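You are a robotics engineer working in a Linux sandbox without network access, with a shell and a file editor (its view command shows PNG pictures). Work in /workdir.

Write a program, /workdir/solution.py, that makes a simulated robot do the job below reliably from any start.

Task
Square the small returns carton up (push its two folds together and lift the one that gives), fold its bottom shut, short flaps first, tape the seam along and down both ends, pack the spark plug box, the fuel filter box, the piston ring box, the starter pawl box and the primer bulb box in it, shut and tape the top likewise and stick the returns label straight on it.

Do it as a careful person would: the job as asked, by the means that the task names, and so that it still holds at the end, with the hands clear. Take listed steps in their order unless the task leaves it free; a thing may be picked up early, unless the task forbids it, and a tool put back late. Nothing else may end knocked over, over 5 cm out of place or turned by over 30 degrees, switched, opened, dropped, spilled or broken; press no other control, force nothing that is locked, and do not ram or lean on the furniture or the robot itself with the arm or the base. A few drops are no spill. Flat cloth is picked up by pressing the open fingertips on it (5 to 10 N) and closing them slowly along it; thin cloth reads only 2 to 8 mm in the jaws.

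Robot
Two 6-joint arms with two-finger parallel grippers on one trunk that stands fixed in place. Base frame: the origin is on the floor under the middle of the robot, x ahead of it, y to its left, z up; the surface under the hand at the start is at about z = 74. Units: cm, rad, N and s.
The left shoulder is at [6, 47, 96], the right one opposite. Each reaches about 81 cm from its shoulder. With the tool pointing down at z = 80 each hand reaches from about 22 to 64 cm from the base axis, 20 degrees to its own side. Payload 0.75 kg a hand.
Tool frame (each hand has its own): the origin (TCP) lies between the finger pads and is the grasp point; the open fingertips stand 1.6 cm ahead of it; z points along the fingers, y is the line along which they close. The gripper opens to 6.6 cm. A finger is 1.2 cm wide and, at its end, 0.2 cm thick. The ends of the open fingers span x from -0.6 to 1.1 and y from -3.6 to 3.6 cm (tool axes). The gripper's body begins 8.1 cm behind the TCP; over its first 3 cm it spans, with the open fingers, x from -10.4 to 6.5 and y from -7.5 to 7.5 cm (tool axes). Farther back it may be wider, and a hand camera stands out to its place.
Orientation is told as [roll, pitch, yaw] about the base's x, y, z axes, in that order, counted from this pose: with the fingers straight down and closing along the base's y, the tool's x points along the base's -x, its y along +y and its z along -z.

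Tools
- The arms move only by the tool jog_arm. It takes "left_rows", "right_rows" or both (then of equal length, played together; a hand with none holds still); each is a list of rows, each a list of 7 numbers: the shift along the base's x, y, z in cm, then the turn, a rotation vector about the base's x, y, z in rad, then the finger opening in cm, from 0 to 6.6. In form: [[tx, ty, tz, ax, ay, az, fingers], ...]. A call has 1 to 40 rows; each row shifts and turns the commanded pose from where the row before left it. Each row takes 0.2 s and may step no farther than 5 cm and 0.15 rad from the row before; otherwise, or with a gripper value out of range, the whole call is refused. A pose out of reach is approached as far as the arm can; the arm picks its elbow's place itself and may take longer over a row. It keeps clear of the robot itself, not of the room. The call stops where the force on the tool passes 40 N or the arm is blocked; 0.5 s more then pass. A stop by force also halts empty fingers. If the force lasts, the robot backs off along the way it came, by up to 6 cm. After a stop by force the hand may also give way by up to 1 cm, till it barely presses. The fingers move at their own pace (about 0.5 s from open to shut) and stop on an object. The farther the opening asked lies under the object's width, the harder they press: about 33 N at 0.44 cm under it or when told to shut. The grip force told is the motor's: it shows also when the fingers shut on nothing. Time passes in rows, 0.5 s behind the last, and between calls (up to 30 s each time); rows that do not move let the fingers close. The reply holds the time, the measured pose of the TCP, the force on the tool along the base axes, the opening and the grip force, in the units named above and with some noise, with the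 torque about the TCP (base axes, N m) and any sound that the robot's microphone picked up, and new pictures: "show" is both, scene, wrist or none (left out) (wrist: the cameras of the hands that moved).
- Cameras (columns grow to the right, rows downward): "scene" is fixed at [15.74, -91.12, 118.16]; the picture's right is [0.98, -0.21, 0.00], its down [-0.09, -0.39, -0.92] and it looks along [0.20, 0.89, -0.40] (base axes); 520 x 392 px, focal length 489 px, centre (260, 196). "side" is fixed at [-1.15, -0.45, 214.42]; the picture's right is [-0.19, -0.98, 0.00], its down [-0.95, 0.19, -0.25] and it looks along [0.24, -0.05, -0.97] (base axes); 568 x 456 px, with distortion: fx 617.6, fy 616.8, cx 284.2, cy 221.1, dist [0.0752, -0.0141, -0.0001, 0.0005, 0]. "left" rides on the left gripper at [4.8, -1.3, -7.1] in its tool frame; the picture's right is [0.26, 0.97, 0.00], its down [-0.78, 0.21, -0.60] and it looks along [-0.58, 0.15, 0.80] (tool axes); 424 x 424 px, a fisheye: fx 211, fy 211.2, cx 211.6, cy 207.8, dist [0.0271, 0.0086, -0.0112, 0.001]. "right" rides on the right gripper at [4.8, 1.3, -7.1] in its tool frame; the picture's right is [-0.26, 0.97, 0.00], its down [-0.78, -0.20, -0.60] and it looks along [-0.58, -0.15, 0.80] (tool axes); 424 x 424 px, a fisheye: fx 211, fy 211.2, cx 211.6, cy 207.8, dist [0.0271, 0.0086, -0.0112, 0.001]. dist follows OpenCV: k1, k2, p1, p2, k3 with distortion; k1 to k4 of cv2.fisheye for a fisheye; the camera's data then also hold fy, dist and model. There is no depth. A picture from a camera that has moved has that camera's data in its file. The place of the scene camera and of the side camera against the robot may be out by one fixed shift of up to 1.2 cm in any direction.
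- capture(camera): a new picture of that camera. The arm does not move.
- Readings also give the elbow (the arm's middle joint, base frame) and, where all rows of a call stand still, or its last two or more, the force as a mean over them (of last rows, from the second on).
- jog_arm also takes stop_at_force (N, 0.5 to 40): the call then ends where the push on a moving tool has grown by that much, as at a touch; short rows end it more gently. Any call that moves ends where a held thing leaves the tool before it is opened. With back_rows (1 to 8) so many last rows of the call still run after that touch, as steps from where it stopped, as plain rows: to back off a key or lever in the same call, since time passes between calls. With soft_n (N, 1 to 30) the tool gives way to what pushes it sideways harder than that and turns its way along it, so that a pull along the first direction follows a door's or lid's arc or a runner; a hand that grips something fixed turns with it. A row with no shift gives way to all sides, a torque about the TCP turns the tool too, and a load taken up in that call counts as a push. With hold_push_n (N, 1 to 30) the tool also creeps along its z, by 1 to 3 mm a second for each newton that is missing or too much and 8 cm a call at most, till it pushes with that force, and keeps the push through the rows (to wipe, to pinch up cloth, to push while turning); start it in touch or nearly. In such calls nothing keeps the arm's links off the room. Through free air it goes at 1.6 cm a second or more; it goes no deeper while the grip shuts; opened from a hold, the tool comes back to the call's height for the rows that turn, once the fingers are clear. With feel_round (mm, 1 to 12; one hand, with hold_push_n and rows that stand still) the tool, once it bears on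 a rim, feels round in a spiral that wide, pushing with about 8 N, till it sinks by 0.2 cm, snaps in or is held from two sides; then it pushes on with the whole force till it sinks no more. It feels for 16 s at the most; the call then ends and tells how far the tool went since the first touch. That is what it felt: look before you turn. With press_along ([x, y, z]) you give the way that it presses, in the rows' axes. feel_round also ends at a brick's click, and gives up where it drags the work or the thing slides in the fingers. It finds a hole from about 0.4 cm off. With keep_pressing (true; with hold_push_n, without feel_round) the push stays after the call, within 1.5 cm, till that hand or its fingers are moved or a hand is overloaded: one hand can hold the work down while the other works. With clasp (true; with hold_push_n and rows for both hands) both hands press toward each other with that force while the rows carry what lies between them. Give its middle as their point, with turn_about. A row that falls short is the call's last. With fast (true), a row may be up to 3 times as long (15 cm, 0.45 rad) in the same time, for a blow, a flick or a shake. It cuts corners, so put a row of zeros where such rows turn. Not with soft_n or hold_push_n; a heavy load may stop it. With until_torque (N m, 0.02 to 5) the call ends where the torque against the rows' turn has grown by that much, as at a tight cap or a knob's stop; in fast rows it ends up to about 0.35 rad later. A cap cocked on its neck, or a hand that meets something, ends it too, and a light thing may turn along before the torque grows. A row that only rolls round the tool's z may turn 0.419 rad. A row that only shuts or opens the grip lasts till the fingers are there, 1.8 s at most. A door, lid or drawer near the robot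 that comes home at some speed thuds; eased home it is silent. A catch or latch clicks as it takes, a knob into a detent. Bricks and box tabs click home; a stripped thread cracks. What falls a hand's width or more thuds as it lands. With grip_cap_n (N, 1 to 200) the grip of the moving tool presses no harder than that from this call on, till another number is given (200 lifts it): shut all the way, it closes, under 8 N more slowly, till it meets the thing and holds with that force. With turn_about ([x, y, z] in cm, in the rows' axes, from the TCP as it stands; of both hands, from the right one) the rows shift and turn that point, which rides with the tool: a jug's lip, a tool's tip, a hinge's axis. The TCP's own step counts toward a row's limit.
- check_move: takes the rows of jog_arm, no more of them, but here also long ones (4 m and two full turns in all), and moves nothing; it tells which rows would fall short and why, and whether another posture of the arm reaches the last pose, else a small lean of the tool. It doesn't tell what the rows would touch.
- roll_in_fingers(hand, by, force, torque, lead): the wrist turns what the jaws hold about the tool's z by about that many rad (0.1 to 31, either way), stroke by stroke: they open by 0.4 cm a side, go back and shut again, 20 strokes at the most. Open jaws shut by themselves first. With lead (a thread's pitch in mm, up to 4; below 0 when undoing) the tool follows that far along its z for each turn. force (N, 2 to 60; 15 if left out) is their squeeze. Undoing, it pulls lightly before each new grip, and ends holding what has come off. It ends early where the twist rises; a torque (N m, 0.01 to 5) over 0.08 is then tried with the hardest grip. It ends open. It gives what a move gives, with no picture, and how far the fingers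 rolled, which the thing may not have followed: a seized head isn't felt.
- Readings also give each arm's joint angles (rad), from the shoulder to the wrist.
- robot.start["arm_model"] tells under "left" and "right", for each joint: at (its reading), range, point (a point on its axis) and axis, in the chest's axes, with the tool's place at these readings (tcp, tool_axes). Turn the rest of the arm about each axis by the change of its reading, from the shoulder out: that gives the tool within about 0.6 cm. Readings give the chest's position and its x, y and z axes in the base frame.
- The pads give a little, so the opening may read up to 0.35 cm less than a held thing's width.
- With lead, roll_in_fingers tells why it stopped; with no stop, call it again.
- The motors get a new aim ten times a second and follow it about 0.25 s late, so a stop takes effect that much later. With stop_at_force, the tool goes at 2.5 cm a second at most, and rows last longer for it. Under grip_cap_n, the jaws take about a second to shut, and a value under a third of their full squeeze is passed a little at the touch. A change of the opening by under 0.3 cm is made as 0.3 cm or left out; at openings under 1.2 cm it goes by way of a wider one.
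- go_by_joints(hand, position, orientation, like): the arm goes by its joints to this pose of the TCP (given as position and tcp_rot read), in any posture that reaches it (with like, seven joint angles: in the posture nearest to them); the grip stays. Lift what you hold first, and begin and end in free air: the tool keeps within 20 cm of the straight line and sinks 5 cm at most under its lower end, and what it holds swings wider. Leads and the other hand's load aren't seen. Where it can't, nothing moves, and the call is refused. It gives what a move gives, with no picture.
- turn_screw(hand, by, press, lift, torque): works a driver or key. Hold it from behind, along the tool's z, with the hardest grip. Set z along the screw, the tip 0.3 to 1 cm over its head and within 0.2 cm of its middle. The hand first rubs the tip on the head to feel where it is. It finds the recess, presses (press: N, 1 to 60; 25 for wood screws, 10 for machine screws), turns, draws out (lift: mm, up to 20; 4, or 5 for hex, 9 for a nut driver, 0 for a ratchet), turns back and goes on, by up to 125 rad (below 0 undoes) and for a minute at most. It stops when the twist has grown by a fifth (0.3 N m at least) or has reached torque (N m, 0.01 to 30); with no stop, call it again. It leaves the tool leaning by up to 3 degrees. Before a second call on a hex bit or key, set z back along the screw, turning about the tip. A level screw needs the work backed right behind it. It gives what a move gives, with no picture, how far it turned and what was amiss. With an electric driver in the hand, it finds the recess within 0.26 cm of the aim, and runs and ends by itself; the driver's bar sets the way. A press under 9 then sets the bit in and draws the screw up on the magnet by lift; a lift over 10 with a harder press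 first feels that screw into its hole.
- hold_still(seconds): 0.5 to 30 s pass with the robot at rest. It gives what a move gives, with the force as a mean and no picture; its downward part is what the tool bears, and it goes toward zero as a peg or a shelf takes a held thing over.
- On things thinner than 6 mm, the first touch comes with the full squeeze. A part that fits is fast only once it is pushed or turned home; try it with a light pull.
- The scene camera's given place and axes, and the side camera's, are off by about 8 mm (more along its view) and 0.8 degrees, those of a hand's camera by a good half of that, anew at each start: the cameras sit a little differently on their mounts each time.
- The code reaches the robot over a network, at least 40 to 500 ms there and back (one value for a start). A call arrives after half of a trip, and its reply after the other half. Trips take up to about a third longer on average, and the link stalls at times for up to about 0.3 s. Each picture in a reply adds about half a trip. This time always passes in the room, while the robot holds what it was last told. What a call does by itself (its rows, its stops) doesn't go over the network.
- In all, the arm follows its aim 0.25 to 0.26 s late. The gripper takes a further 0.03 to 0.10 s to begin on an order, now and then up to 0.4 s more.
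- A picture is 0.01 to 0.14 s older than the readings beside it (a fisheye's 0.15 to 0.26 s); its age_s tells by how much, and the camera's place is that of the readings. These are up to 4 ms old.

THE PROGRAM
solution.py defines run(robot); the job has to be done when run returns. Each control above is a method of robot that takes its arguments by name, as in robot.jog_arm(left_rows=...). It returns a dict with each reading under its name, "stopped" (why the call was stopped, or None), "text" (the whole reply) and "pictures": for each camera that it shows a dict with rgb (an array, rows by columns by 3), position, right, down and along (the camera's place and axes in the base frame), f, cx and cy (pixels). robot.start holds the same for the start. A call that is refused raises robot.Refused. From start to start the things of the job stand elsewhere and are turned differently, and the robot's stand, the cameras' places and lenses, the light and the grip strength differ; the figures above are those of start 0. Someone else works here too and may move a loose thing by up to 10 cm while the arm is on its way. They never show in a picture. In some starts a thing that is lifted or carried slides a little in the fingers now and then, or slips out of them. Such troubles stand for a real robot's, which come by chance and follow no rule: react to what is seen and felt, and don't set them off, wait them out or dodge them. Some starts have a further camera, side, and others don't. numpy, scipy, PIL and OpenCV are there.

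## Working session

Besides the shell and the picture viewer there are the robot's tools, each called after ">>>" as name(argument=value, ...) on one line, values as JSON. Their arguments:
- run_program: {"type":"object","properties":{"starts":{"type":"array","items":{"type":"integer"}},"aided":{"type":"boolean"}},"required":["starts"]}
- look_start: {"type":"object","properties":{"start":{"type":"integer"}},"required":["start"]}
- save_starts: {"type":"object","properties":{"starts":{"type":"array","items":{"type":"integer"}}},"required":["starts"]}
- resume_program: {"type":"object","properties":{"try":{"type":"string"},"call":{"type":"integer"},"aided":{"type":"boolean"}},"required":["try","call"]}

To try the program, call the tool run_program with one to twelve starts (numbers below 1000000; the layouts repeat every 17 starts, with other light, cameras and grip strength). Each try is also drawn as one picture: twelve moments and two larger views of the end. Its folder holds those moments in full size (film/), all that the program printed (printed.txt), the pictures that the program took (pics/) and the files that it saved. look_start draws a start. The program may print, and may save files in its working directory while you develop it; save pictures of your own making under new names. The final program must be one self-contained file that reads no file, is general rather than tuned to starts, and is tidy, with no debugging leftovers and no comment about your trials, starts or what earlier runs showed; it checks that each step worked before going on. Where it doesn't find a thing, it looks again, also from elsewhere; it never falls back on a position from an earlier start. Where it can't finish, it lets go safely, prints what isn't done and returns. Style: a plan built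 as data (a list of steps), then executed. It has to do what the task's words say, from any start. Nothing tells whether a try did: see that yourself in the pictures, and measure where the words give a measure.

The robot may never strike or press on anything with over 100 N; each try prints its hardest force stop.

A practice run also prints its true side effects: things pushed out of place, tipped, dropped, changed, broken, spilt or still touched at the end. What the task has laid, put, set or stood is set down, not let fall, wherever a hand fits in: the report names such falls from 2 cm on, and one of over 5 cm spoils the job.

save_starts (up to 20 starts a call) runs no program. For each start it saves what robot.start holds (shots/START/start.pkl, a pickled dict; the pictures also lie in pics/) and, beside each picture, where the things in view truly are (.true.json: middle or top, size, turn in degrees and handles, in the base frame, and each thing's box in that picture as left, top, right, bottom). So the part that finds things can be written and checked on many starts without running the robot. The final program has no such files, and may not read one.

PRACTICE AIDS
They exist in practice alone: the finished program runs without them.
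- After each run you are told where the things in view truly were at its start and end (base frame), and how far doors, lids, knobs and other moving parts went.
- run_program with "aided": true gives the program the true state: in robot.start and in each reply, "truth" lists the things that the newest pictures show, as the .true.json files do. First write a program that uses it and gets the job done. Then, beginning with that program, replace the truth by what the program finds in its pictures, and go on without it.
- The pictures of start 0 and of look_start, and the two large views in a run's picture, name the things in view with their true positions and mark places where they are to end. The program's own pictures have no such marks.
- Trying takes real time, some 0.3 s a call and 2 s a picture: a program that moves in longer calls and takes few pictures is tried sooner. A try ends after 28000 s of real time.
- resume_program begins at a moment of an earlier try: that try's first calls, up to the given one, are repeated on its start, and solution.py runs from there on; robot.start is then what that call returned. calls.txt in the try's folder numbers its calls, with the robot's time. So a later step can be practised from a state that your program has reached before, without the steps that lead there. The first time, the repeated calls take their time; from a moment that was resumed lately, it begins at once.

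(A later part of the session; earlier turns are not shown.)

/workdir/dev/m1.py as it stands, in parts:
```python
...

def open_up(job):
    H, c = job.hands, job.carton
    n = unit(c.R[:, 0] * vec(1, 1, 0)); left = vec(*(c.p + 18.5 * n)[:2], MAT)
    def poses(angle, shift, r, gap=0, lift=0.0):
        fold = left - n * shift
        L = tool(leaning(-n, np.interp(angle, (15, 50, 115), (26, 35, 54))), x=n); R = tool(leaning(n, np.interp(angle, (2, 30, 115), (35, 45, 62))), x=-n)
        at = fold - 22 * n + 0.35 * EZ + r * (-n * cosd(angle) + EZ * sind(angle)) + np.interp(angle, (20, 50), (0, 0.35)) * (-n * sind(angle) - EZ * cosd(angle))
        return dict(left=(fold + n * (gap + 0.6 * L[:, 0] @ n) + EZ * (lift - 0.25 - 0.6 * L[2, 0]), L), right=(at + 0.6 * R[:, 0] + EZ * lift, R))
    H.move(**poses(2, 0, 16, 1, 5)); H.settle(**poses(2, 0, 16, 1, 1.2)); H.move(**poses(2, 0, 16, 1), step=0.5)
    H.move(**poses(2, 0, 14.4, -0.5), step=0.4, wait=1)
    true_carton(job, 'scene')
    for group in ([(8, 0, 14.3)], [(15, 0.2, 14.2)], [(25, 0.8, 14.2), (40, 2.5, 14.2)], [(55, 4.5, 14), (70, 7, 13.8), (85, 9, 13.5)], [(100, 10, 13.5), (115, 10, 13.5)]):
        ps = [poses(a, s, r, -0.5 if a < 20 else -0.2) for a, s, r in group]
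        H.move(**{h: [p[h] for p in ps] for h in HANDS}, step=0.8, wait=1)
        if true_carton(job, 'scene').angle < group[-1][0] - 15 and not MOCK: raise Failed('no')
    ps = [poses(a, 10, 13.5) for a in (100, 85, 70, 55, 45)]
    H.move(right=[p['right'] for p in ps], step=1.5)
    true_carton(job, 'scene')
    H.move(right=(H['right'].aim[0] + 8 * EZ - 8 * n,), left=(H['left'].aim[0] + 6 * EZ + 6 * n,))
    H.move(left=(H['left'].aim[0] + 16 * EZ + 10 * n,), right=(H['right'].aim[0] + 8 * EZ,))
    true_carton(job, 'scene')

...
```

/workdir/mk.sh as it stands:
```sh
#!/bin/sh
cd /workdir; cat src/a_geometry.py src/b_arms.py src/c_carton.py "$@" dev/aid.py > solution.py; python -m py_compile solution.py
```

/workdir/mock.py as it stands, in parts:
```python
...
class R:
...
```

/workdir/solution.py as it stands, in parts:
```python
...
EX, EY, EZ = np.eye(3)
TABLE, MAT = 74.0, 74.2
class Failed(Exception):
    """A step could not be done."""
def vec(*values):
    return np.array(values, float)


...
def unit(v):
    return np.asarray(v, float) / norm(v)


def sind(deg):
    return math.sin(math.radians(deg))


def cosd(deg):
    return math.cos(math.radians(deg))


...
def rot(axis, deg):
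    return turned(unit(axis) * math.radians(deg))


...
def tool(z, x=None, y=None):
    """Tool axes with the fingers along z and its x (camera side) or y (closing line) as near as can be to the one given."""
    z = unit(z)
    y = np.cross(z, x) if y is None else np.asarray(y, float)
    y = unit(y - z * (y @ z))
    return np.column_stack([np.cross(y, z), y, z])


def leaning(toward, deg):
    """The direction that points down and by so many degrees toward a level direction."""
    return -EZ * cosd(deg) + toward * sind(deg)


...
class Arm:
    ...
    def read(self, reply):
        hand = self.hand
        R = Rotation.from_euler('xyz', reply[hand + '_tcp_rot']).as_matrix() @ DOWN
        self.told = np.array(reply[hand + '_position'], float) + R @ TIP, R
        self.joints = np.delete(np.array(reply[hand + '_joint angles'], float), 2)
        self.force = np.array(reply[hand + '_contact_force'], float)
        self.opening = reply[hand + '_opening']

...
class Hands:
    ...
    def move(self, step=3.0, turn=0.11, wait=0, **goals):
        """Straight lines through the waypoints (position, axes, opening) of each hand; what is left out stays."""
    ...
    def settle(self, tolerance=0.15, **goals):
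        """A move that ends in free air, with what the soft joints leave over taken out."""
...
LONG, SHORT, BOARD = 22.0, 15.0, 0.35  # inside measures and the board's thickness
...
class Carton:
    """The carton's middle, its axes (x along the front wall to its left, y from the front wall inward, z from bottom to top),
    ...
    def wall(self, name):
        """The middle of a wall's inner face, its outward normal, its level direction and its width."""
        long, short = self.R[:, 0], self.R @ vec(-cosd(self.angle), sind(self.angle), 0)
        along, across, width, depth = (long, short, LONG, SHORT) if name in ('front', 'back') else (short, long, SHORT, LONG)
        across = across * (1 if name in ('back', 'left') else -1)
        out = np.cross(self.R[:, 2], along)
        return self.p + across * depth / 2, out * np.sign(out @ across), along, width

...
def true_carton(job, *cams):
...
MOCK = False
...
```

```bash
cd /workdir; cat runs/014_start0/printed.txt | cut -c1-260; python mont.py 14 1.0 4 '*_scene@0~12:100,60,480,330'
```

```text
resumed after slide 00012.50_40_12_81_41_-12_82.pkl 00012.50_40_12_81_41_-12_82
#10 l[41.5 19.6 78.9] e[ 0.  -0.1 -0.3] r0 F[ 4 -2 -3] o6.60 r[ 41.6 -20.2  79.8] e[0.1 0.2 0.1] r1 F[ 4  2 -3] o6.60  
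#11 l[41.6 19.8 75.3] e[ 0.1  0.1 -0.1] r0 F[-3  2  2] o6.60 r[ 41.4 -20.3  75.7] e[-0.   0.1 -0.2] r0 F[-2 -2  4] o6.60  
#12 l[41.4 19.5 75.2] e[-0.1 -0.1 -0.2] r0 F[ 4 -2 -3] o6.60 r[ 41.5 -20.3  75.9] e[ 0.   0.  -0.1] r0 F[ 3  2 -2] o6.60  
#13 l[41.4 19.7 75.4] e[-0.1  0.1  0. ] r0 F[ 4 -3 -4] o6.60  
#14 l[41.5 19.7 74.6] e[0.1 0.  0.3] r0 F[-5  5  6] o6.57 r[ 41.5 -20.4  74.7] e[ 0. -0. -0.] r0 F[-4 -2  2] o6.60  
#15 l[41.8 18.6 74.5] e[0.3 0.4 0.3] r1 F[-3  6  7] o6.60 r[ 41.4 -18.8  74.7] e[-0. -0. -0.] r0 F[-4 -3  3] o6.60  
   CARTON#16 [41.5  0.1 74.9] x az 90.0 el 0.4 z [100   0   0] angle 2.0  fit 0.08 
#17 l[41.7 18.5 74.6] e[0.2 0.3 0.4] r0 F[-2  8  6] o6.60 r[ 41.6 -18.8  75.9] e[ 0.2 -0.3 -0.3] r0 F[ 4 -2 -4] o6.60  
   CARTON#18 [41.6 -0.  75.5] x az 90.0 el -1.4 z [100   0   1] angle 2.0  fit 0.08 
#19 l[41.8 18.4 74.6] e[0.3 0.5 0.3] r0 F[-7 10 11] o6.60 r[ 41.7 -18.8  77.8] e[ 0.2 -0.5 -0.1] r1 F[ 4 -5 -3] o6.60  
   CARTON#20 [41.6  0.  76.4] x az 90.0 el -4.3 z [100   0   1] angle 2.0  fit 0.09 
#21 l[42.  16.7 74.6] e[0.5 0.8 0.3] r1 F[-2 12 11] o6.59 r[ 41.8 -18.4  83.1] e[ 0.4 -0.6  0. ] r1 F[ 4 -5 -2] o6.60  
   CARTON#22 [41.7 -0.7 79.2] x az 89.9 el -2.0 z [100   0   0] angle 29.3  fit 0.11 
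#23 l[42.5 10.7 74.7] e[1.1 1.4 0.3] r1 F[-2 18  9] o6.59 r[ 42.1 -14.7  89.1] e[0.6 0.1 1.6] r3 F[-3 -7 15] o6.60  
   CARTON#24 [42.2 -1.8 82.3] x az 89.0 el 1.7 z [100  -2   0] angle 80.8  fit 0.07 
#25 l[43.1  9.9 74.7] e[1.6 1.6 0.3] r3 F[ 3 21  3] o6.59 r[ 42.4 -10.1  87.1] e[ 0.9 -1.3  0.7] r1 F[-10 -27  14] o6.60  
   CARTON#26 [42.8  0.  82.3] x az 89.1 el 2.8 z [100  -2   0] angle 107.0  fit 0.11 
#27 r[ 41.5 -24.   83.5] e[-0.   0.1  0.1] r0 F[1 0 1] o6.60  
   CARTON#28 [41.6 -7.8 80.1] x az 90.4 el 0.1 z [100   1   0] angle 46.7  fit 0.10 
#29 l[41.3 14.1 80.5] e[-0.1 -0.2  0.1] r0 F[ 4 -2 -4] o6.60 r[ 41.3 -32.1  91.7] e[-0.1 -0.1  0.2] r0 F[ 0  1 -2] o6.60  
#30 l[41.3 24.1 96.4] e[-0.2 -0.2 -0.1] r0 F[ 0  1 -4] o6.60 r[ 41.5 -32.1  99.5] e[ 0.  -0.1  0. ] r0 F[ 0  0 -4] o6.60  
   CARTON#31 [41.6 -7.8 80.1] x az 90.5 el 0.2 z [100   1   0] angle 46.7  fit 0.11 
== open: call 32 t38
#33 r[ 41.7 -20.9  87.5] e[0.  0.1 0.1] r0 F[ 1 -1  2] o6.60  
#34 r[ 41.7 -20.9  85.5] e[0.  0.1 0.1] r0 F[1 1 2] o6.60  
#35 r[41.5 -8.1 89.2] e[-0.1 -0.1  0.1] r0 F[-4 -5  0] o6.60  
   CARTON#36 [41.6 -7.8 79.7] x az 90.3 el 0.1 z [100   0   0] angle 42.5  fit 0.07 
#37 r[41.5 -2.1 87.1] e[-0.  -0.   0.1] r0 F[-4 -3  0] o6.60  
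   CARTON#38 [41.6 -7.8 79.7] x az 90.1 el -0.0 z [100   0   0] angle 42.5  fit 0.10 
#39 r[ 41.6 -10.8  95.1] e[ 0.  -0.2  0.1] r0 F[-1 -1 -4] o6.60  
   CARTON#40 [41.6 -7.8 79.7] x az 90.3 el 0.1 z [100   0   0] angle 42.5  fit 0.07 
#41 r[ 41.6 -21.3  86.5] e[-0.1  0.  -0.1] r0 F[1 0 1] o6.60  
#42 r[ 41.7 -21.4  84.6] e[-0. -0.  0.] r0 F[1 0 3] o6.60  
#43 r[41.6 -7.7 89.2] e[-0.1  0.   0.1] r0 F[-5 -3  0] o6.60  
   CARTON#44 [41.7 -7.8 79.2] x az 89.9 el 0.0 z [100   0   0] angle 38.0  fit 0.08 
#45 r[41.5  0.3 85.4] e[-0.1  0.   0.2] r0 F[-4 -4  1] o6.60  
   CARTON#46 [41.7 -7.8 79.2] x az 89.9 el -0.1 z [100   0   0] angle 38.0  fit 0.10 
#47 r[ 41.6 -10.4  95. ] e[-0.  -0.1  0. ] r0 F[-1  0 -3] o6.60  
   CARTON#48 [41.7 -7.8 79.2] x az 89.9 el 0.0 z [100   0   0] angle 38.0  fit 0.08 
== overfold: call 49 t70
(810, 1520, 3)
```

View /workdir/view/a.png

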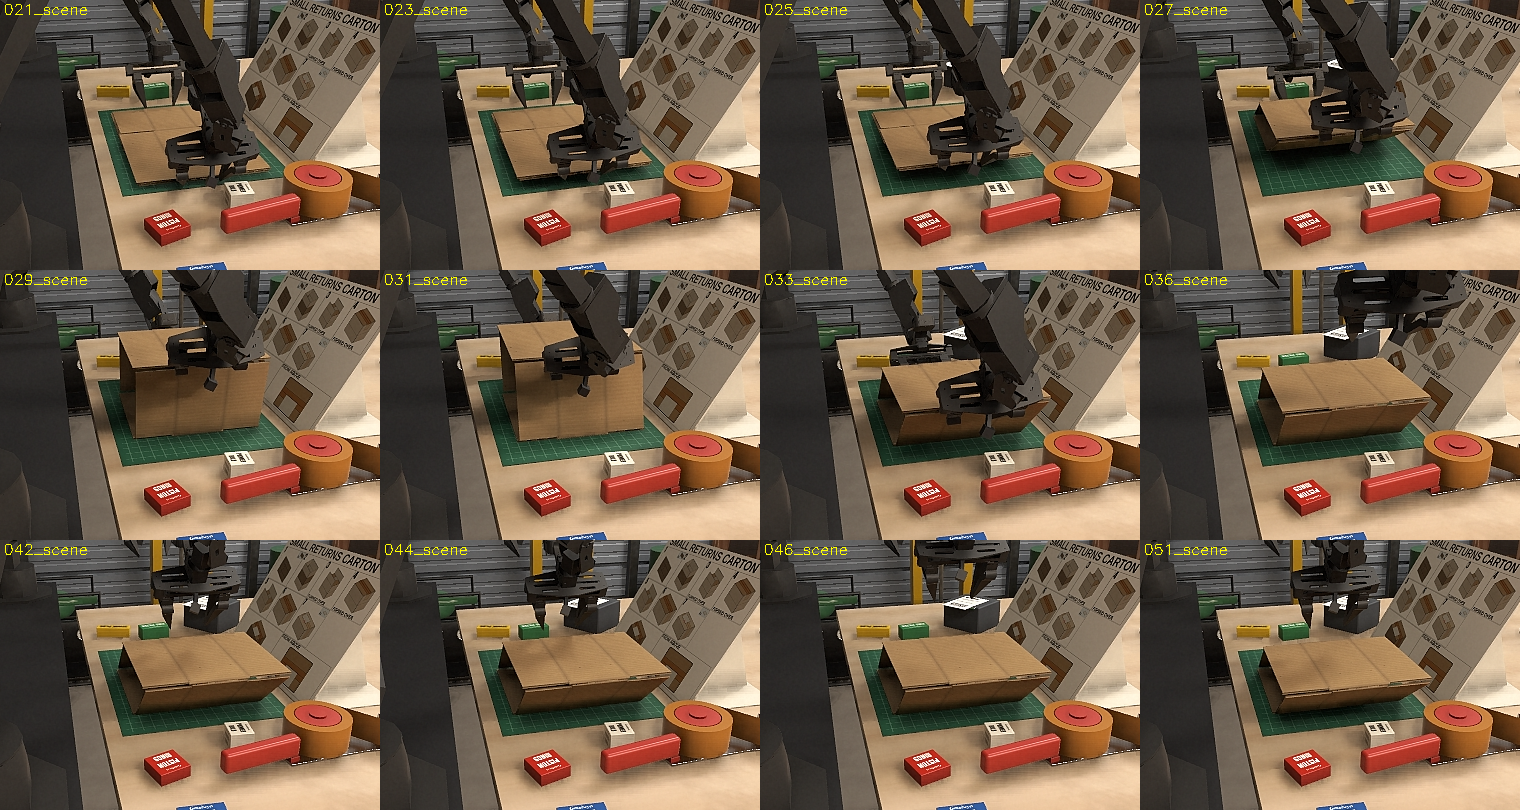

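View /workdir/start0/pics/000_scene.png

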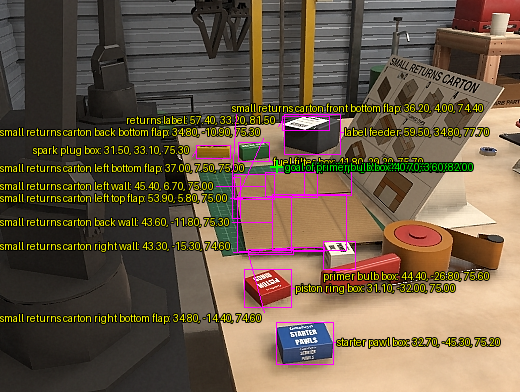

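```bash
cd /workdir; python - <<'E'
s=open('dev/m1.py').read()
s=s[:s.index('def open_up')]
s+='''def touch(c, name, r, lean, press=0.0, axial=0.0):
    middle, out, along, _ = c.wall(name)
    x = out * sind(lean) - along * cosd(lean)
    at = middle + out * (BOARD - press) + along * (r - SHORT / 2) + axial * c.R[:, 2]
    return at + 0.6 * x, tool(-out * cosd(lean) - along * sind(lean), x=x)

def follow(H, poses, **o):
    return H.move(**{h: [p[h] for p in poses] for h in poses[0]}, **o)

def open_up(job):
    H, c = job.hands, job.carton
    n = unit(c.R[:, 0] * vec(1, 1, 0)); left = vec(*(c.p + 18.5 * n)[:2], MAT)
    axes = np.column_stack([n, EZ, np.cross(n, EZ)])
    def poses(angle, shift, r, gap=0, lift=0.0):
        fold = left - n * shift
        L = tool(leaning(-n, np.interp(angle, (15, 50), (26, 35))), x=n); R = tool(leaning(n, np.interp(angle, (2, 30, 50), (35, 45, 60))), x=-n)
        at = fold - 22 * n + 0.35 * EZ + r * (-n * cosd(angle) + EZ * sind(angle)) + np.interp(angle, (20, 50), (0, 0.35)) * (-n * sind(angle) - EZ * cosd(angle))
        return dict(left=(fold + n * (gap + 0.6 * L[:, 0] @ n) + EZ * (lift - 0.25 - 0.6 * L[2, 0]), L), right=(at + 0.6 * R[:, 0] + EZ * lift, R))
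    def lying(angle, shift):
        return Carton(left - n * (shift + 11) + BOARD * EZ + 7.5 * (EZ * sind(angle) - n * cosd(angle)), axes, angle)
    def both(angle, shift, r1, r2, t1, t2, press=0.2):
        k = lying(angle, shift)
        return dict(left=touch(k, 'left', r1, angle - t1, press), right=touch(k, 'right', r2, 180 - angle - t2, press))
    H.move(**poses(2, 0, 16, 1, 5)); H.settle(**poses(2, 0, 16, 1, 1.2)); H.move(**poses(2, 0, 16, 1), step=0.5)
    H.move(**poses(2, 0, 14.4, -0.5), step=0.4, wait=1)
    follow(H, [poses(8, 0, 14.3, -.5), poses(15, 0.2, 14.2, -.5), poses(25, 0.8, 14.2, -.3), poses(40, 2.5, 14.5, -.2), poses(50, 4, 14.7, -.2)], step=0.8, wait=1)
    true_carton(job, 'scene')
    for group in ([(50, 4, 1, 14.8, 38, 60), (50, 4, 3.5, 14.8, 42, 62)], [(65, 5.5, 3.5, 14.8, 50, 70), (80, 7, 3.5, 14.8, 55, 85)], [(90, 8, 3.5, 12.5, 60, 85)], [(100, 8, 3.5, 12.5, 64, 76, 0.3)]):
        follow(H, [both(*g) for g in group], step=0.8, wait=1)
        if true_carton(job, 'scene').angle < group[-1][0] - 25 and not MOCK: raise Failed('no')
    job.plan = lying(100, 8)

def stand(job):
    H = job.hands; k = job.plan
    def both(p, R, angle, l1, l2, press=0.3):
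        c = Carton(p, R, angle)
        return dict(left=touch(c, 'left', 3.5, l1, press), right=touch(c, 'right', 12.5, l2, press))
    level = lambda a: rot(EX, a - 90) @ np.column_stack([EY, EZ, EX])
    top = vec(40, 0, 92)
    follow(H, [both(k.p + 3 * EZ, k.R, 100, 36, 4), both(top, level(100), 100, 4, 4)], step=1.0, turn=0.06, wait=1)
    true_carton(job, 'scene')
    for a0 in (0, 45):
        follow(H, [both(top, rot(EY, a) @ level(100), 100, 4, 4) for a in (a0 + 15, a0 + 30, a0 + 45)], step=1.0, turn=0.08, wait=1)
        true_carton(job, 'scene')

def overfold(job):
    H = job.hands
    def both(z, angle, press=0.3):
        c = Carton(vec(40, 0, z), rot(EY, 90) @ rot(EX, angle - 90) @ np.column_stack([EY, EZ, EX]), angle)
        return dict(left=touch(c, 'left', 3.5, 4, press), right=touch(c, 'right', 12.5, 4, press))
    follow(H, [both(86.9, 100)], step=1.0, wait=1)
    true_carton(job, 'scene')
    for goal in (120, 135, 150):
        follow(H, [both(86.9, a) for a in np.linspace(100, goal, 8)], step=1.0, wait=1)
        true_carton(job, 'scene')
        follow(H, [both(86.9, a) for a in np.linspace(goal, 90, 8)] + [both(86.9, 90, -2.5)], step=1.0, wait=1)
        true_carton(job, 'scene')

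PLAN = [('cal', cal0), ('slide', slide), ('open', open_up), ('stand', stand), ('overfold', overfold)]
'''
open('dev/m1.py','w').write(s)
E
./mk.sh dev/m1.py; python mock.py slide v | cut -c1-150; python - <<'E'
import sys; sys.path.insert(0,'/workdir')
from solution import *
for a in (100,130):
    c=Carton(vec(40,0,92), rot(EX,a-90)@np.column_stack([EY,EZ,EX]), a); print(c.wall('left')[1])
E
```

```text
resumed after slide 00012.50_40_12_81_41_-12_82.pkl 00012.50_40_12_81_41_-12_82
#10 l[41.4 20.1 78.4] e[-0.1  0.5 -0.8] r1 F[0 0 0] o6.60 r[ 41.3 -20.9  79. ] e[-0.2 -0.5 -0.7] r1 F[0 0 0] o6.60  
#11 l[41.3 20.2 73.4] e[-0.1  0.5 -2. ] r2 F[0 0 0] o6.60 r[ 41.4 -21.   74. ] e[-0.1 -0.6 -2. ] r2 F[0 0 0] o6.60  
#12 l[41.3 19.4 76.7] e[-0.2 -0.3  1.3] r1 F[0 0 0] o6.60 r[ 41.3 -20.1  77.3] e[-0.1  0.3  1.3] r1 F[0 0 0] o6.60  
#13 l[41.6 20.  74.1] e[ 0.2  0.3 -1.3] r1 F[0 0 0] o6.60 r[ 41.6 -20.8  74.7] e[ 0.1 -0.4 -1.3] r1 F[0 0 0] o6.60  
#14 l[41.3 19.3 76.7] e[-0.2 -0.3  1.3] r1 F[0 0 0] o6.60 r[ 41.4 -20.   77.3] e[-0.1  0.4  1.3] r1 F[0 0 0] o6.60  
#15 l[41.3 19.4 74.2] e[-0.1 -0.2  0. ] r0 F[0 0 0] o6.60 r[ 41.3 -20.2  74.8] e[-0.1  0.2  0. ] r0 F[0 0 0] o6.60  
#16 l[41.3 17.9 74.2] e[-0.2 -0.2  0. ] r0 F[0 0 0] o6.60 r[ 41.3 -18.6  74.7] e[-0.2  0.2  0. ] r0 F[0 0 0] o6.60  
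#17 l[41.1 14.1 74.4] e[-0.3 -0.3  0.1] r1 F[0 0 0] o6.60 r[ 40.9 -18.   85. ] e[-0.5 -0.1 -0.1] r1 F[0 0 0] o6.60  
#19 l[41.6 11.8 78.8] e[ 0.1 -0.6  1.9] r2 F[0 0 0] o6.60 r[ 41.  -17.9  85.2] e[-0.5 -0.1 -0.1] r1 F[0 0 0] o6.60  
#21 l[41.  11.  77.5] e[-0.5  0.1 -0. ] r1 F[0 0 0] o6.60 r[ 41.1 -13.6  88.7] e[-0.4  0.1  0.2] r1 F[0 0 0] o6.60  
#23 l[41.1 10.6 77.6] e[-0.4  0.   0. ] r1 F[0 0 0] o6.60 r[ 41.2 -12.   86.6] e[-0.3  0.1  0.1] r1 F[0 0 0] o6.60  
#25 l[41.  11.1 77.4] e[-0.5  0.1 -0. ] r1 F[0 0 0] o6.60 r[41.3 -9.7 88.1] e[-0.1  0.2  1.8] r2 F[0 0 0] o6.60  
== open
#27 l[39.6 11.  90.8] e[-0.4  0.1  1.5] r2 F[0 0 0] o6.60 r[ 39.5 -11.1  96. ] e[-0.5 -0.2  1.5] r2 F[0 0 0] o6.60  
#29 l[37.4 10.9 91.5] e[-0.7 -0.   1.4] r3 F[0 0 0] o6.60 r[ 41.4 -10.9  94.1] e[-0.4 -0.   0.4] r2 F[0 0 0] o6.60  
#31 l[37.1 11.  93.6] e[-0.3  0.1  1.6] r3 F[0 0 0] o6.60 r[ 42.2 -10.9  92.5] e[-0.3  0.   0.5] r2 F[0 0 0] o6.60  
== stand
#33 l[37.1 11.1 87. ] e[-0.2  0.1  0.1] r2 F[0 0 0] o6.60 r[ 42.2 -10.9  87.4] e[-0.3  0.   0.5] r2 F[0 0 0] o6.60  
#35 l[40.5  9.6 87. ] e[-0.4 -0.   0.1] r2 F[0 0 0] o6.60 r[38.5 -9.4 88.6] e[-0.4  0.2  1.7] r3 F[0 0 0] o6.60  
#37 l[35.1 14.  88. ] e[-0.3  0.1  1.1] r3 F[0 0 0] o6.60 r[ 44.1 -13.9  88.8] e[-0.4 -0.   1.9] r3 F[0 0 0] o6.60  
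#39 l[42.9  7.8 87.1] e[-0.3 -0.1  0.2] r2 F[0 0 0] o6.60 r[36.2 -7.7 88.6] e[-0.4  0.2  1.7] r3 F[0 0 0] o6.60  
#41 l[35.1 14.  88. ] e[-0.3  0.1  1.1] r3 F[0 0 0] o6.60 r[ 44.1 -13.9  88.8] e[-0.4 -0.   1.9] r3 F[0 0 0] o6.60  
#43 l[44.7  5.5 87.3] e[-0.3 -0.1  0.4] r2 F[0 0 0] o6.60 r[34.4 -5.4 88.6] e[-0.4  0.2  1.7] r3 F[0 0 0] o6.60  
#45 l[35.1 14.  88. ] e[-0.3  0.1  1.1] r3 F[0 0 0] o6.60 r[ 44.1 -13.9  88.8] e[-0.4 -0.   1.9] r3 F[0 0 0] o6.60  
== overfold
[-0.  1. -0.]
[-0.  1. -0.]
```

>>> resume_program(try="012_start0", call=9, aided=true)

```text
start 0: the program ran to its end; ended at 68 s after 39 calls; force stops 0; side effects: none; picture: runs/015_start0/film.png
truly, at the start (base frame, cm): spark plug box middle [31.5, 33.1, 75.3], turned 164.0 degrees; small returns carton inside top [40.7, 3.6, 82.0], turned -96.0 degrees; fuel filter box middle [41.8, 29.2, 75.7], turned -172.0 degrees; piston ring box middle [31.1, -32.0, 75.0], turned -162.0 degrees; starter pawl box middle [32.7, -45.3, 75.2], turned -3.0 degrees; primer bulb box middle [44.4, -26.8, 75.6], turned -94.0 degrees; returns label middle [57.4, 33.2, 81.5], turned -53.0 degrees; small returns carton left bottom flap middle [37.0, 7.5, 75.0], turned to 0.0 degrees (shut 90.0, open 0.0); small returns carton back bottom flap middle [34.8, -10.9, 75.3], turned to 0.0 degrees (shut 90.0, open 0.0); small returns carton left wall middle [45.4, 6.7, 75.0], turned to 2.0 degrees (shut 90.0, open 0.0); small returns carton right bottom flap middle [34.8, -14.4, 74.6], turned to -0.0 degrees (shut 90.0, open 0.0); small returns carton front bottom flap middle [36.2, 4.0, 74.4], turned to 0.0 degrees (shut 90.0, open 0.0); small returns carton back wall middle [43.6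, -11.8, 75.3], turned to 178.0 degrees (shut 90.0, open 0.0); small returns carton right wall middle [43.3, -15.3, 74.6], turned to 2.0 degrees (shut 90.0, open 0.0); small returns carton left top flap middle [53.9, 5.8, 75.0], turned to 0.0 degrees (shut 90.0, open 0.0); label feeder middle [59.5, 34.8, 77.7], turned -53.0 degrees
truly, at the end (base frame, cm): small returns carton middle [34.3, 0.2, 86.8], turned -94.0 degrees; spark plug box middle [31.5, 33.1, 75.3], turned 164.0 degrees; small returns carton inside top [42.0, -0.4, 91.3], turned -94.0 degrees; fuel filter box middle [41.8, 29.2, 75.7], turned -172.0 degrees; piston ring box middle [31.1, -32.0, 75.0], turned -162.0 degrees; starter pawl box middle [32.7, -45.3, 75.2], turned -3.0 degrees; primer bulb box middle [44.4, -26.8, 75.6], turned -94.0 degrees; returns label middle [57.4, 33.2, 81.5], turned -53.0 degrees; small returns carton right wall middle [41.2, -10.9, 86.8], turned to 94.9 degrees (shut 90.0, open 0.0); small returns carton left wall middle [42.8, 11.4, 86.8], turned to 94.9 degrees (shut 90.0, open 0.0); small returns carton right bottom flap middle [41.2, -10.9, 95.3], turned to 0.1 degrees (shut 90.0, open 0.0); small returns carton right top flap middle [41.2, -10.9, 78.4], turned to -0.0 degrees (shut 90.0, open 0.0); small returns carton left bottom flap middle [42.8, 11.4, 95.3], turned to 0.0 degrees (shut 90.0, open 0.0); small returns carton left top flap middle [42.8, 11.4, 78.4], turned to 0.0 degrees (shut 90.0, open 0.0); small returns carton back wall middle [49.7, 0.4, 86.8], turned to 85.1 degrees (shut 90.0, open 0.0); small returns carton front bottom flap middle [34.3, 0.2, 95.7], turned to 0.2 degrees (shut 90.0, open 0.0)
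truly, parts that move: small returns carton left bottom flap turns from 90 (shut) to 0 (open) degrees: 0 at the start, 0 to 0 on the way, 0 at the end; small returns carton back bottom flap turns from 90 (shut) to 0 (open) degrees: 0 at the start, 0 to 0 on the way, 0 at the end; small returns carton left wall turns from 90 (shut) to 0 (open) degrees: 2 at the start, 2 to 135 on the way, 94.9 at the end; small returns carton right bottom flap turns from 90 (shut) to 0 (open) degrees: -0 at the start, -0 to 0.1 on the way, 0.1 at the end; small returns carton front bottom flap turns from 90 (shut) to 0 (open) degrees: 0 at the start, 0 to 0.2 on the way, 0.2 at the end; small returns carton back wall turns from 90 (shut) to 0 (open) degrees: 178 at the start, 45 to 178 on the way, 85.1 at the end; small returns carton right wall turns from 90 (shut) to 0 (open) degrees: 2 at the start, 2 to 135 on the way, 94.9 at the end; small returns carton left top flap turns from 90 (shut) to 0 (open) degrees: 0 at the start, 0 to 0 on the way, 0 at the end
 e[ 0.  -0.2  0. ] r0 F[-3 -4  3] o6.60  
   CARTON#23 [41.4 -0.6 83.8] x az 90.2 el 9.3 z [100   0   0] angle 93.9  fit 0.06 
#24 l[41.4 11.2 77.5] e[-0.1  0.2  0. ] r1 F[0 2 0] o6.60 r[ 41.4 -10.1  86.3] e[-0.1 -0.2  0. ] r0 F[-2 -2 -2] o6.60  
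   CARTON#25 [41.3  1.  83.9] x az 90.1 el 8.7 z [100   0   0] angle 102.1  fit 0.11 
== open: call 26 t32
#27 l[39.9 11.1 89.3] e[-0.1  0.1 -0. ] r0 F[ 4  0 -5] o6.60 r[ 40.1 -11.1  94.6] e[ 0.1 -0.1  0.2] r0 F[ 3  1 -2] o6.60  
   CARTON#28 [39.9  0.2 93.9] x az 89.7 el 18.1 z [100   0  -2] angle 102.4  fit 0.07 
#29 l[37.8 11.1 90.1] e[-0.3  0.1  0. ] r1 F[ 2  1 -5] o6.60 r[ 41.7 -11.1  93.8] e[-0.1 -0.1  0.1] r0 F[-4 -2  0] o6.60  
   CARTON#30 [41.   0.2 92.8] x az 76.3 el 13.4 z [ 71   0 -71] angle 102.7  fit 0.08 
#31 l[37.4 11.  92.1] e[0.1 0.1 0.1] r0 F[ 3  0 -5] o6.60 r[ 42.5 -11.2  92.1] e[ 0.  -0.3  0.1] r0 F[-3 -3  2] o6.60  
   CARTON#32 [41.3  0.1 91.1] x az 70.1 el -1.0 z [  -4    0 -100] angle 102.7  fit 0.09 
== stand: call 33 t43
#34 l[37.3 11.1 87.2] e[-0.1  0.2  0.3] r0 F[-4  3  3] o6.59 r[ 42.6 -11.3  87.2] e[ 0.1 -0.4  0.3] r1 F[-3 -2  4] o6.58  
   CARTON#35 [41.5  0.1 86.8] x az 72.7 el -0.0 z [   0    0 -100] angle 100.5  fit 0.07 
#36 l[40.8  9.8 87.1] e[-0.1  0.2  0.2] r1 F[-3  4  3] o6.59 r[39.  -9.8 87. ] e[ 0.1 -0.2  0.1] r0 F[ 2 -1 -4] o6.60  
   CARTON#37 [41.5 -0.  86.8] x az 52.4 el 0.0 z [   0    0 -100] angle 117.2  fit 0.05 
#38 l[35.3 13.9 87. ] e[-0.1  0.   0.1] r1 F[ 2 -2 -3] o6.60 r[ 44.3 -13.9  87.1] e[-0.1 -0.   0.2] r1 F[ 4  2 -3] o6.60  
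   CARTON#39 [41.7  0.2 86.8] x az 85.6 el 0.0 z [   0    0 -100] angle 78.0  fit 0.08 
#40 l[43.2  8.1 87.1] e[0.  0.2 0.2] r0 F[-2  5  2] o6.60 r[36.8 -8.1 87.1] e[ 0.2 -0.2  0.2] r0 F[ 3 -1 -2] o6.58  
   CARTON#41 [42.3  0.1 86.9] x az 43.9 el 0.1 z [   0    0 -100] angle 132.3  fit 0.11 
#42 l[35.3 13.9 87. ] e[-0.1 -0.   0.1] r0 F[ 3 -3 -5] o6.60 r[ 44.4 -14.1  87.1] e[-0.  -0.2  0.2] r0 F[ 4  1 -4] o6.60  
   CARTON#43 [42.   0.  86.8] x az 87.9 el -0.0 z [   0    0 -100] angle 89.3  fit 0.05 
#44 l[46.9  7.3 87.1] e[2.  1.7 0.2] r3 F[ 4 11  2] o6.60 r[34.2 -5.8 87. ] e[-0.7 -0.2  0.1] r1 F[-5 -8 -1] o6.57  
   CARTON#45 [42.7  0.3 86.9] x az 30.0 el 0.1 z [   0    0 -100] angle 135.0  fit 0.06 
#46 l[35.2 13.8 87. ] e[-0.2 -0.1  0.1] r0 F[ 3 -1 -3] o6.60 r[ 44.5 -13.9  87.1] e[ 0.1 -0.   0.2] r0 F[ 5  2 -4] o6.60  
   CARTON#47 [42.   0.3 86.8] x az 85.8 el -0.0 z [   0    0 -100] angle 94.9  fit 0.06 
== overfold: call 48 t68
```

```bash
cd /workdir; head -18 runs/015_start0/printed.txt | cut -c1-200; python mont.py 15 0.9 4 '*_scene@1~13:60,0,500,330'
```

```text
resumed after slide 00012.50_40_12_81_41_-12_82.pkl 00012.50_40_12_81_41_-12_82
#10 l[41.6 19.6 79. ] e[ 0.1 -0.  -0.2] r0 F[ 4 -2 -3] o6.60 r[ 41.5 -20.1  79.8] e[0.1 0.2 0. ] r1 F[ 4  2 -3] o6.60  
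#11 l[41.8 19.6 75.3] e[ 0.3 -0.  -0.1] r1 F[-1  1  2] o6.60 r[ 41.5 -20.3  75.7] e[ 0.   0.1 -0.2] r0 F[-2 -1  3] o6.60  
#12 l[41.2 19.7 75.2] e[-0.2  0.  -0.2] r1 F[ 4 -2 -3] o6.60 r[ 41.5 -20.3  76. ] e[-0.   0.1 -0. ] r0 F[ 3  2 -2] o6.60  
#13 l[41.4 19.7 75.4] e[-0.1  0.  -0. ] r0 F[ 4 -2 -4] o6.60  
#14 l[41.4 19.5 74.5] e[-0.  -0.1  0.3] r0 F[-6  5  8] o6.60 r[ 41.5 -20.4  74.7] e[ 0. -0. -0.] r0 F[-4 -2  3] o6.60  
#15 l[41.6 18.5 74.6] e[0.1 0.4 0.3] r1 F[-4  8  7] o6.60 r[ 41.4 -18.9  74.7] e[-0.  -0.1 -0. ] r0 F[-3 -2  2] o6.60  
#16 l[41.8 14.8 74.6] e[0.3 0.4 0.3] r1 F[-2  8  7] o6.59 r[ 41.6 -18.2  85.1] e[ 0.1 -0.3  0. ] r0 F[ 2 -3  2] o6.60  
   CARTON#17 [41.6 -1.6 80.2] x az 89.4 el 0.1 z [100  -1   0] angle 44.5  fit 0.06 
#18 l[41.7 13.5 76.2] e[ 0.2  1.1 -0.8] r2 F[ 0 11 -3] o6.59 r[ 41.7 -18.3  85.8] e[ 0.2 -0.5  0.5] r1 F[-2 -9 10] o6.60  
   CARTON#19 [41.6 -2.2 81.3] x az 90.0 el 5.3 z [100   0   0] angle 54.9  fit 0.06 
#20 l[41.7 11.5 77.6] e[0.2 0.5 0.1] r1 F[1 4 0] o6.60 r[ 41.6 -13.9  88.9] e[ 0.2 -0.2  0.4] r1 F[-2 -2  5] o6.60  
   CARTON#21 [41.6 -0.9 83.6] x az 90.1 el 9.3 z [100   0   0] angle 86.2  fit 0.08 
#22 l[41.4 10.8 77.5] e[-0.1  0.3 -0. ] r1 F[-2  4  2] o6.60 r[ 41.5 -12.3  86.5] e[ 0.  -0.2  0. ] r0 F[-3 -4  3] o6.60  
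   CARTON#23 [41.4 -0.6 83.8] x az 90.2 el 9.3 z [100   0   0] angle 93.9  fit 0.06 
#24 l[41.4 11.2 77.5] e[-0.1  0.2  0. ] r1 F[0 2 0] o6.60 r[ 41.4 -10.1  86.3] e[-0.1 -0.2  0. ] r0 F[-2 -2 -2] o6.60  
   CARTON#25 [41.3  1.  83.9] x az 90.1 el 8.7 z [100   0   0] angle 102.1  fit 0.11 
== open: call 26 t32
(891, 1584, 3)
```

View /workdir/view/a.png

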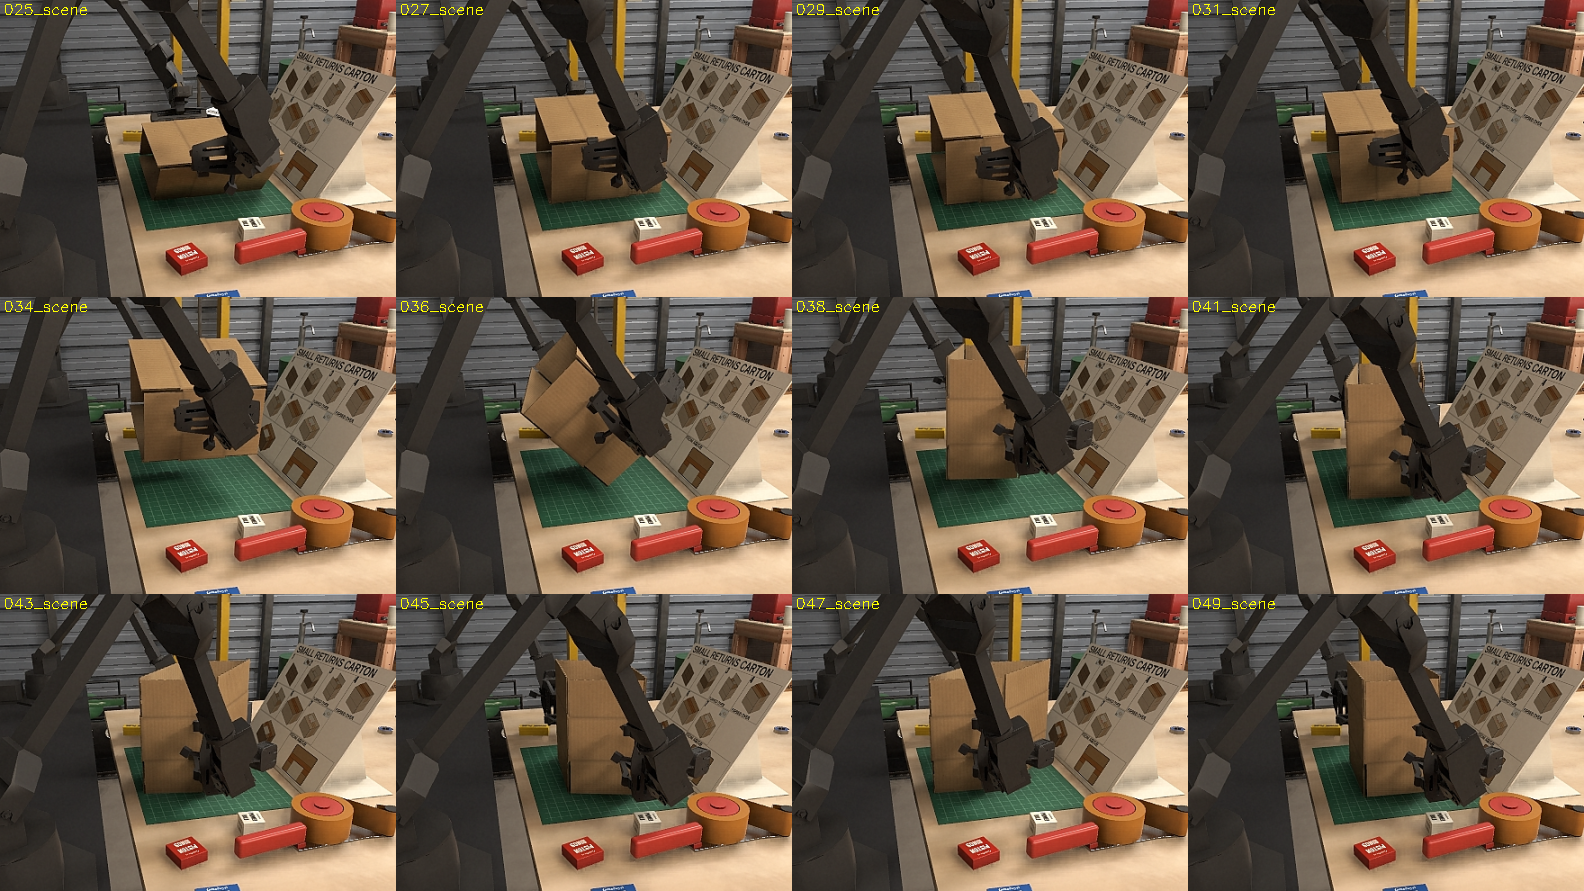

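```bash
cd /workdir; cat dev/util.py; ls view; ls runs; ls runs/00[4-9]*/pics | head -120 | tr '\n' ' '
```

```text
def look_at(hand, cam, target, down):
    """Tool pose that puts the hand's camera at cam, looking at target."""
    s = SIDE[hand]
    c = vec(4.8, 1.3 * s, -7.1)
    along = unit(vec(-0.58, -0.15 * s, 0.80)); right = vec(-0.26 * s, 0.97, 0)
    right = unit(right - along * (right @ along))
    A = unit(np.array(target, float) - cam); D = unit(np.array(down, float) - A * (A @ down))
    R = np.column_stack([np.cross(D, A), D, A]) @ np.column_stack([right, np.cross(along, right), along]).T
    return np.array(cam, float) - R @ c, R

def sind(a): return math.sin(math.radians(a))
def cosd(a): return math.cos(math.radians(a))
def hdir(a): return vec(cosd(a), sind(a), 0)

from scipy.optimize import least_squares
def true_gun(t, prior):
    """centre and axes of the gun from its truth entry"""
    c = np.array(t['centre'], float); h = np.array(t['handles'][0], float)
    def res(x):
        G = Rot.from_rotvec(x).as_matrix() @ prior
        yaw = (math.degrees(math.atan2(G[1, 0], G[0, 0])) - t['yaw'] + 180) % 360 - 180
        return [*((c + G @ vec(-9.34, -1.70, 0) - h) / 0.05), (math.degrees(math.acos(np.clip(G[2, 2], -1, 1))) - t['tilt']) / 0.3,
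                yaw / 0.3 * math.hypot(G[0, 0], G[1, 0]), *(x / 0.5)]
    x = least_squares(res, vec(0.01, 0.01, 0.01)).x
    return c, Rot.from_rotvec(x).as_matrix() @ prior
ROLLER = vec(14.2, -5.1, 0)
def gun_axes(travel, lean):
    u = -EZ * cosd(lean) - travel * sind(lean)
    v = -travel * cosd(lean) + EZ * sind(lean)
    return np.column_stack([u, v, np.cross(u, v)])

class GunRig:
    def __init__(self, b, R=None):
        self.b = b; self.R = R0.T @ rot(EY, 60) if R is None else R
    def gun(self, at, travel, lean):
        Rt = gun_axes(travel, lean) @ self.R.T
        return at - Rt @ self.p, Rt
    def measure(self, *cams):
        b = self.b; b.truth = {}
        b.look(*(cams or ('scene',)))
        for c in ('side', 'scene', 'left'):
            if 'red tape gun' not in b.truth: b.look(c)
        q, S = b.pose('right')
        c, Gt = true_gun(b.truth['red tape gun'], S @ self.R)
        self.R, self.p = S.T @ Gt, S.T @ (c + Gt @ ROLLER - q)
        self.at, self.G = c + Gt @ ROLLER, Gt
        t = b.truth.get('carton inside', {})
        print('   roller', self.at.round(1), 'w', Gt[:, 2].round(2), 'in tool', self.p.round(1), 'rot', Rot.from_matrix(R0 @ self.R).as_euler('xyz', degrees=True).round(0), 'carton', t.get('top'), t.get('yaw'),
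              [n for n in b.truth if 'tape' in n and 'gun' not in n])
a.png
b.png
fit8.pkl
s0_scene.png
s0_side.png
sheet_scene0.png
sheet_scene1.png
sheet_scene2.png
sheet_side0.png
sheet_side1.png
sheet_side2.png
002_start0
003_start3
004_start0
005_start0
006_start0
007_start0
008_start0
009_start0
010_start0
011_start0
011_start5
012_start0
013_start0
014_start0
015_start0
runs/004_start0/pics: 000_left.json 000_left.png 000_right.json 000_right.png 000_scene.json 000_scene.png 000_side.json 000_side.png 001_left.json 001_left.png 001_right.json 001_right.png 002_right.json 002_right.png 003_right.json 003_right.png 005_right.json 005_right.png 006_right.json 006_right.png 006_scene.json 006_scene.png 007_scene.json 007_scene.png 009_left.json 009_left.png 009_right.json 009_right.png 009_scene.json 009_scene.png 010_scene.json 010_scene.png 012_scene.json 012_scene.png 013_right.json 013_right.png 013_scene.json 013_scene.png 014_right.json 014_right.png 014_scene.json 014_scene.png 015_right.json 015_right.png 015_scene.json 015_scene.png 016_right.json 016_right.png 016_scene.json 016_scene.png  runs/005_start0/pics: 000_left.json 000_left.png 000_right.json 000_right.png 000_scene.json 000_scene.png 000_side.json 000_side.png 003_right.json 003_right.png 006_scene.json 006_scene.png 008_scene.json 008_scene.png 010_scene.json 010_scene.png 011_right.json 011_right.png 013_scene.json 013_scene.png 014_side.json 014_side.png  runs/006_start0/pics: 000_left.json 000_left.png 000_right.json 000_right.png 000_scene.json 000_scene.png 000_side.json 000_side.png 002_right.json 002_right.png 004_right.json 004_right.png 007_scene.json 007_scene.png 009_scene.json 009_scene.png 011_scene.json 011_scene.png 012_right.json 012_right.png 014_scene.json 014_scene.png 016_left.json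 016_left.png 018_left.json 018_left.png 021_left.json 021_left.png 023_left.json 023_left.png 026_left.json 026_left.png 028_left.json 028_left.png 029_scene.json 029_scene.png  runs/007_start0/pics: 021_left.json 021_left.png 024_scene.json 024_scene.png 026_scene.json 
```

```bash
cd /workdir; python mont.py 4 1.8 2 '002_right' '003_right' '005_right' '006_right'; cp view/a.png view/b.png; python mont.py 6 1.3 3 '014_scene' '016_left' '018_left' '021_left' '023_left' '028_left'
```

```text
(1526, 1526, 3)
(1102, 2028, 3)
```

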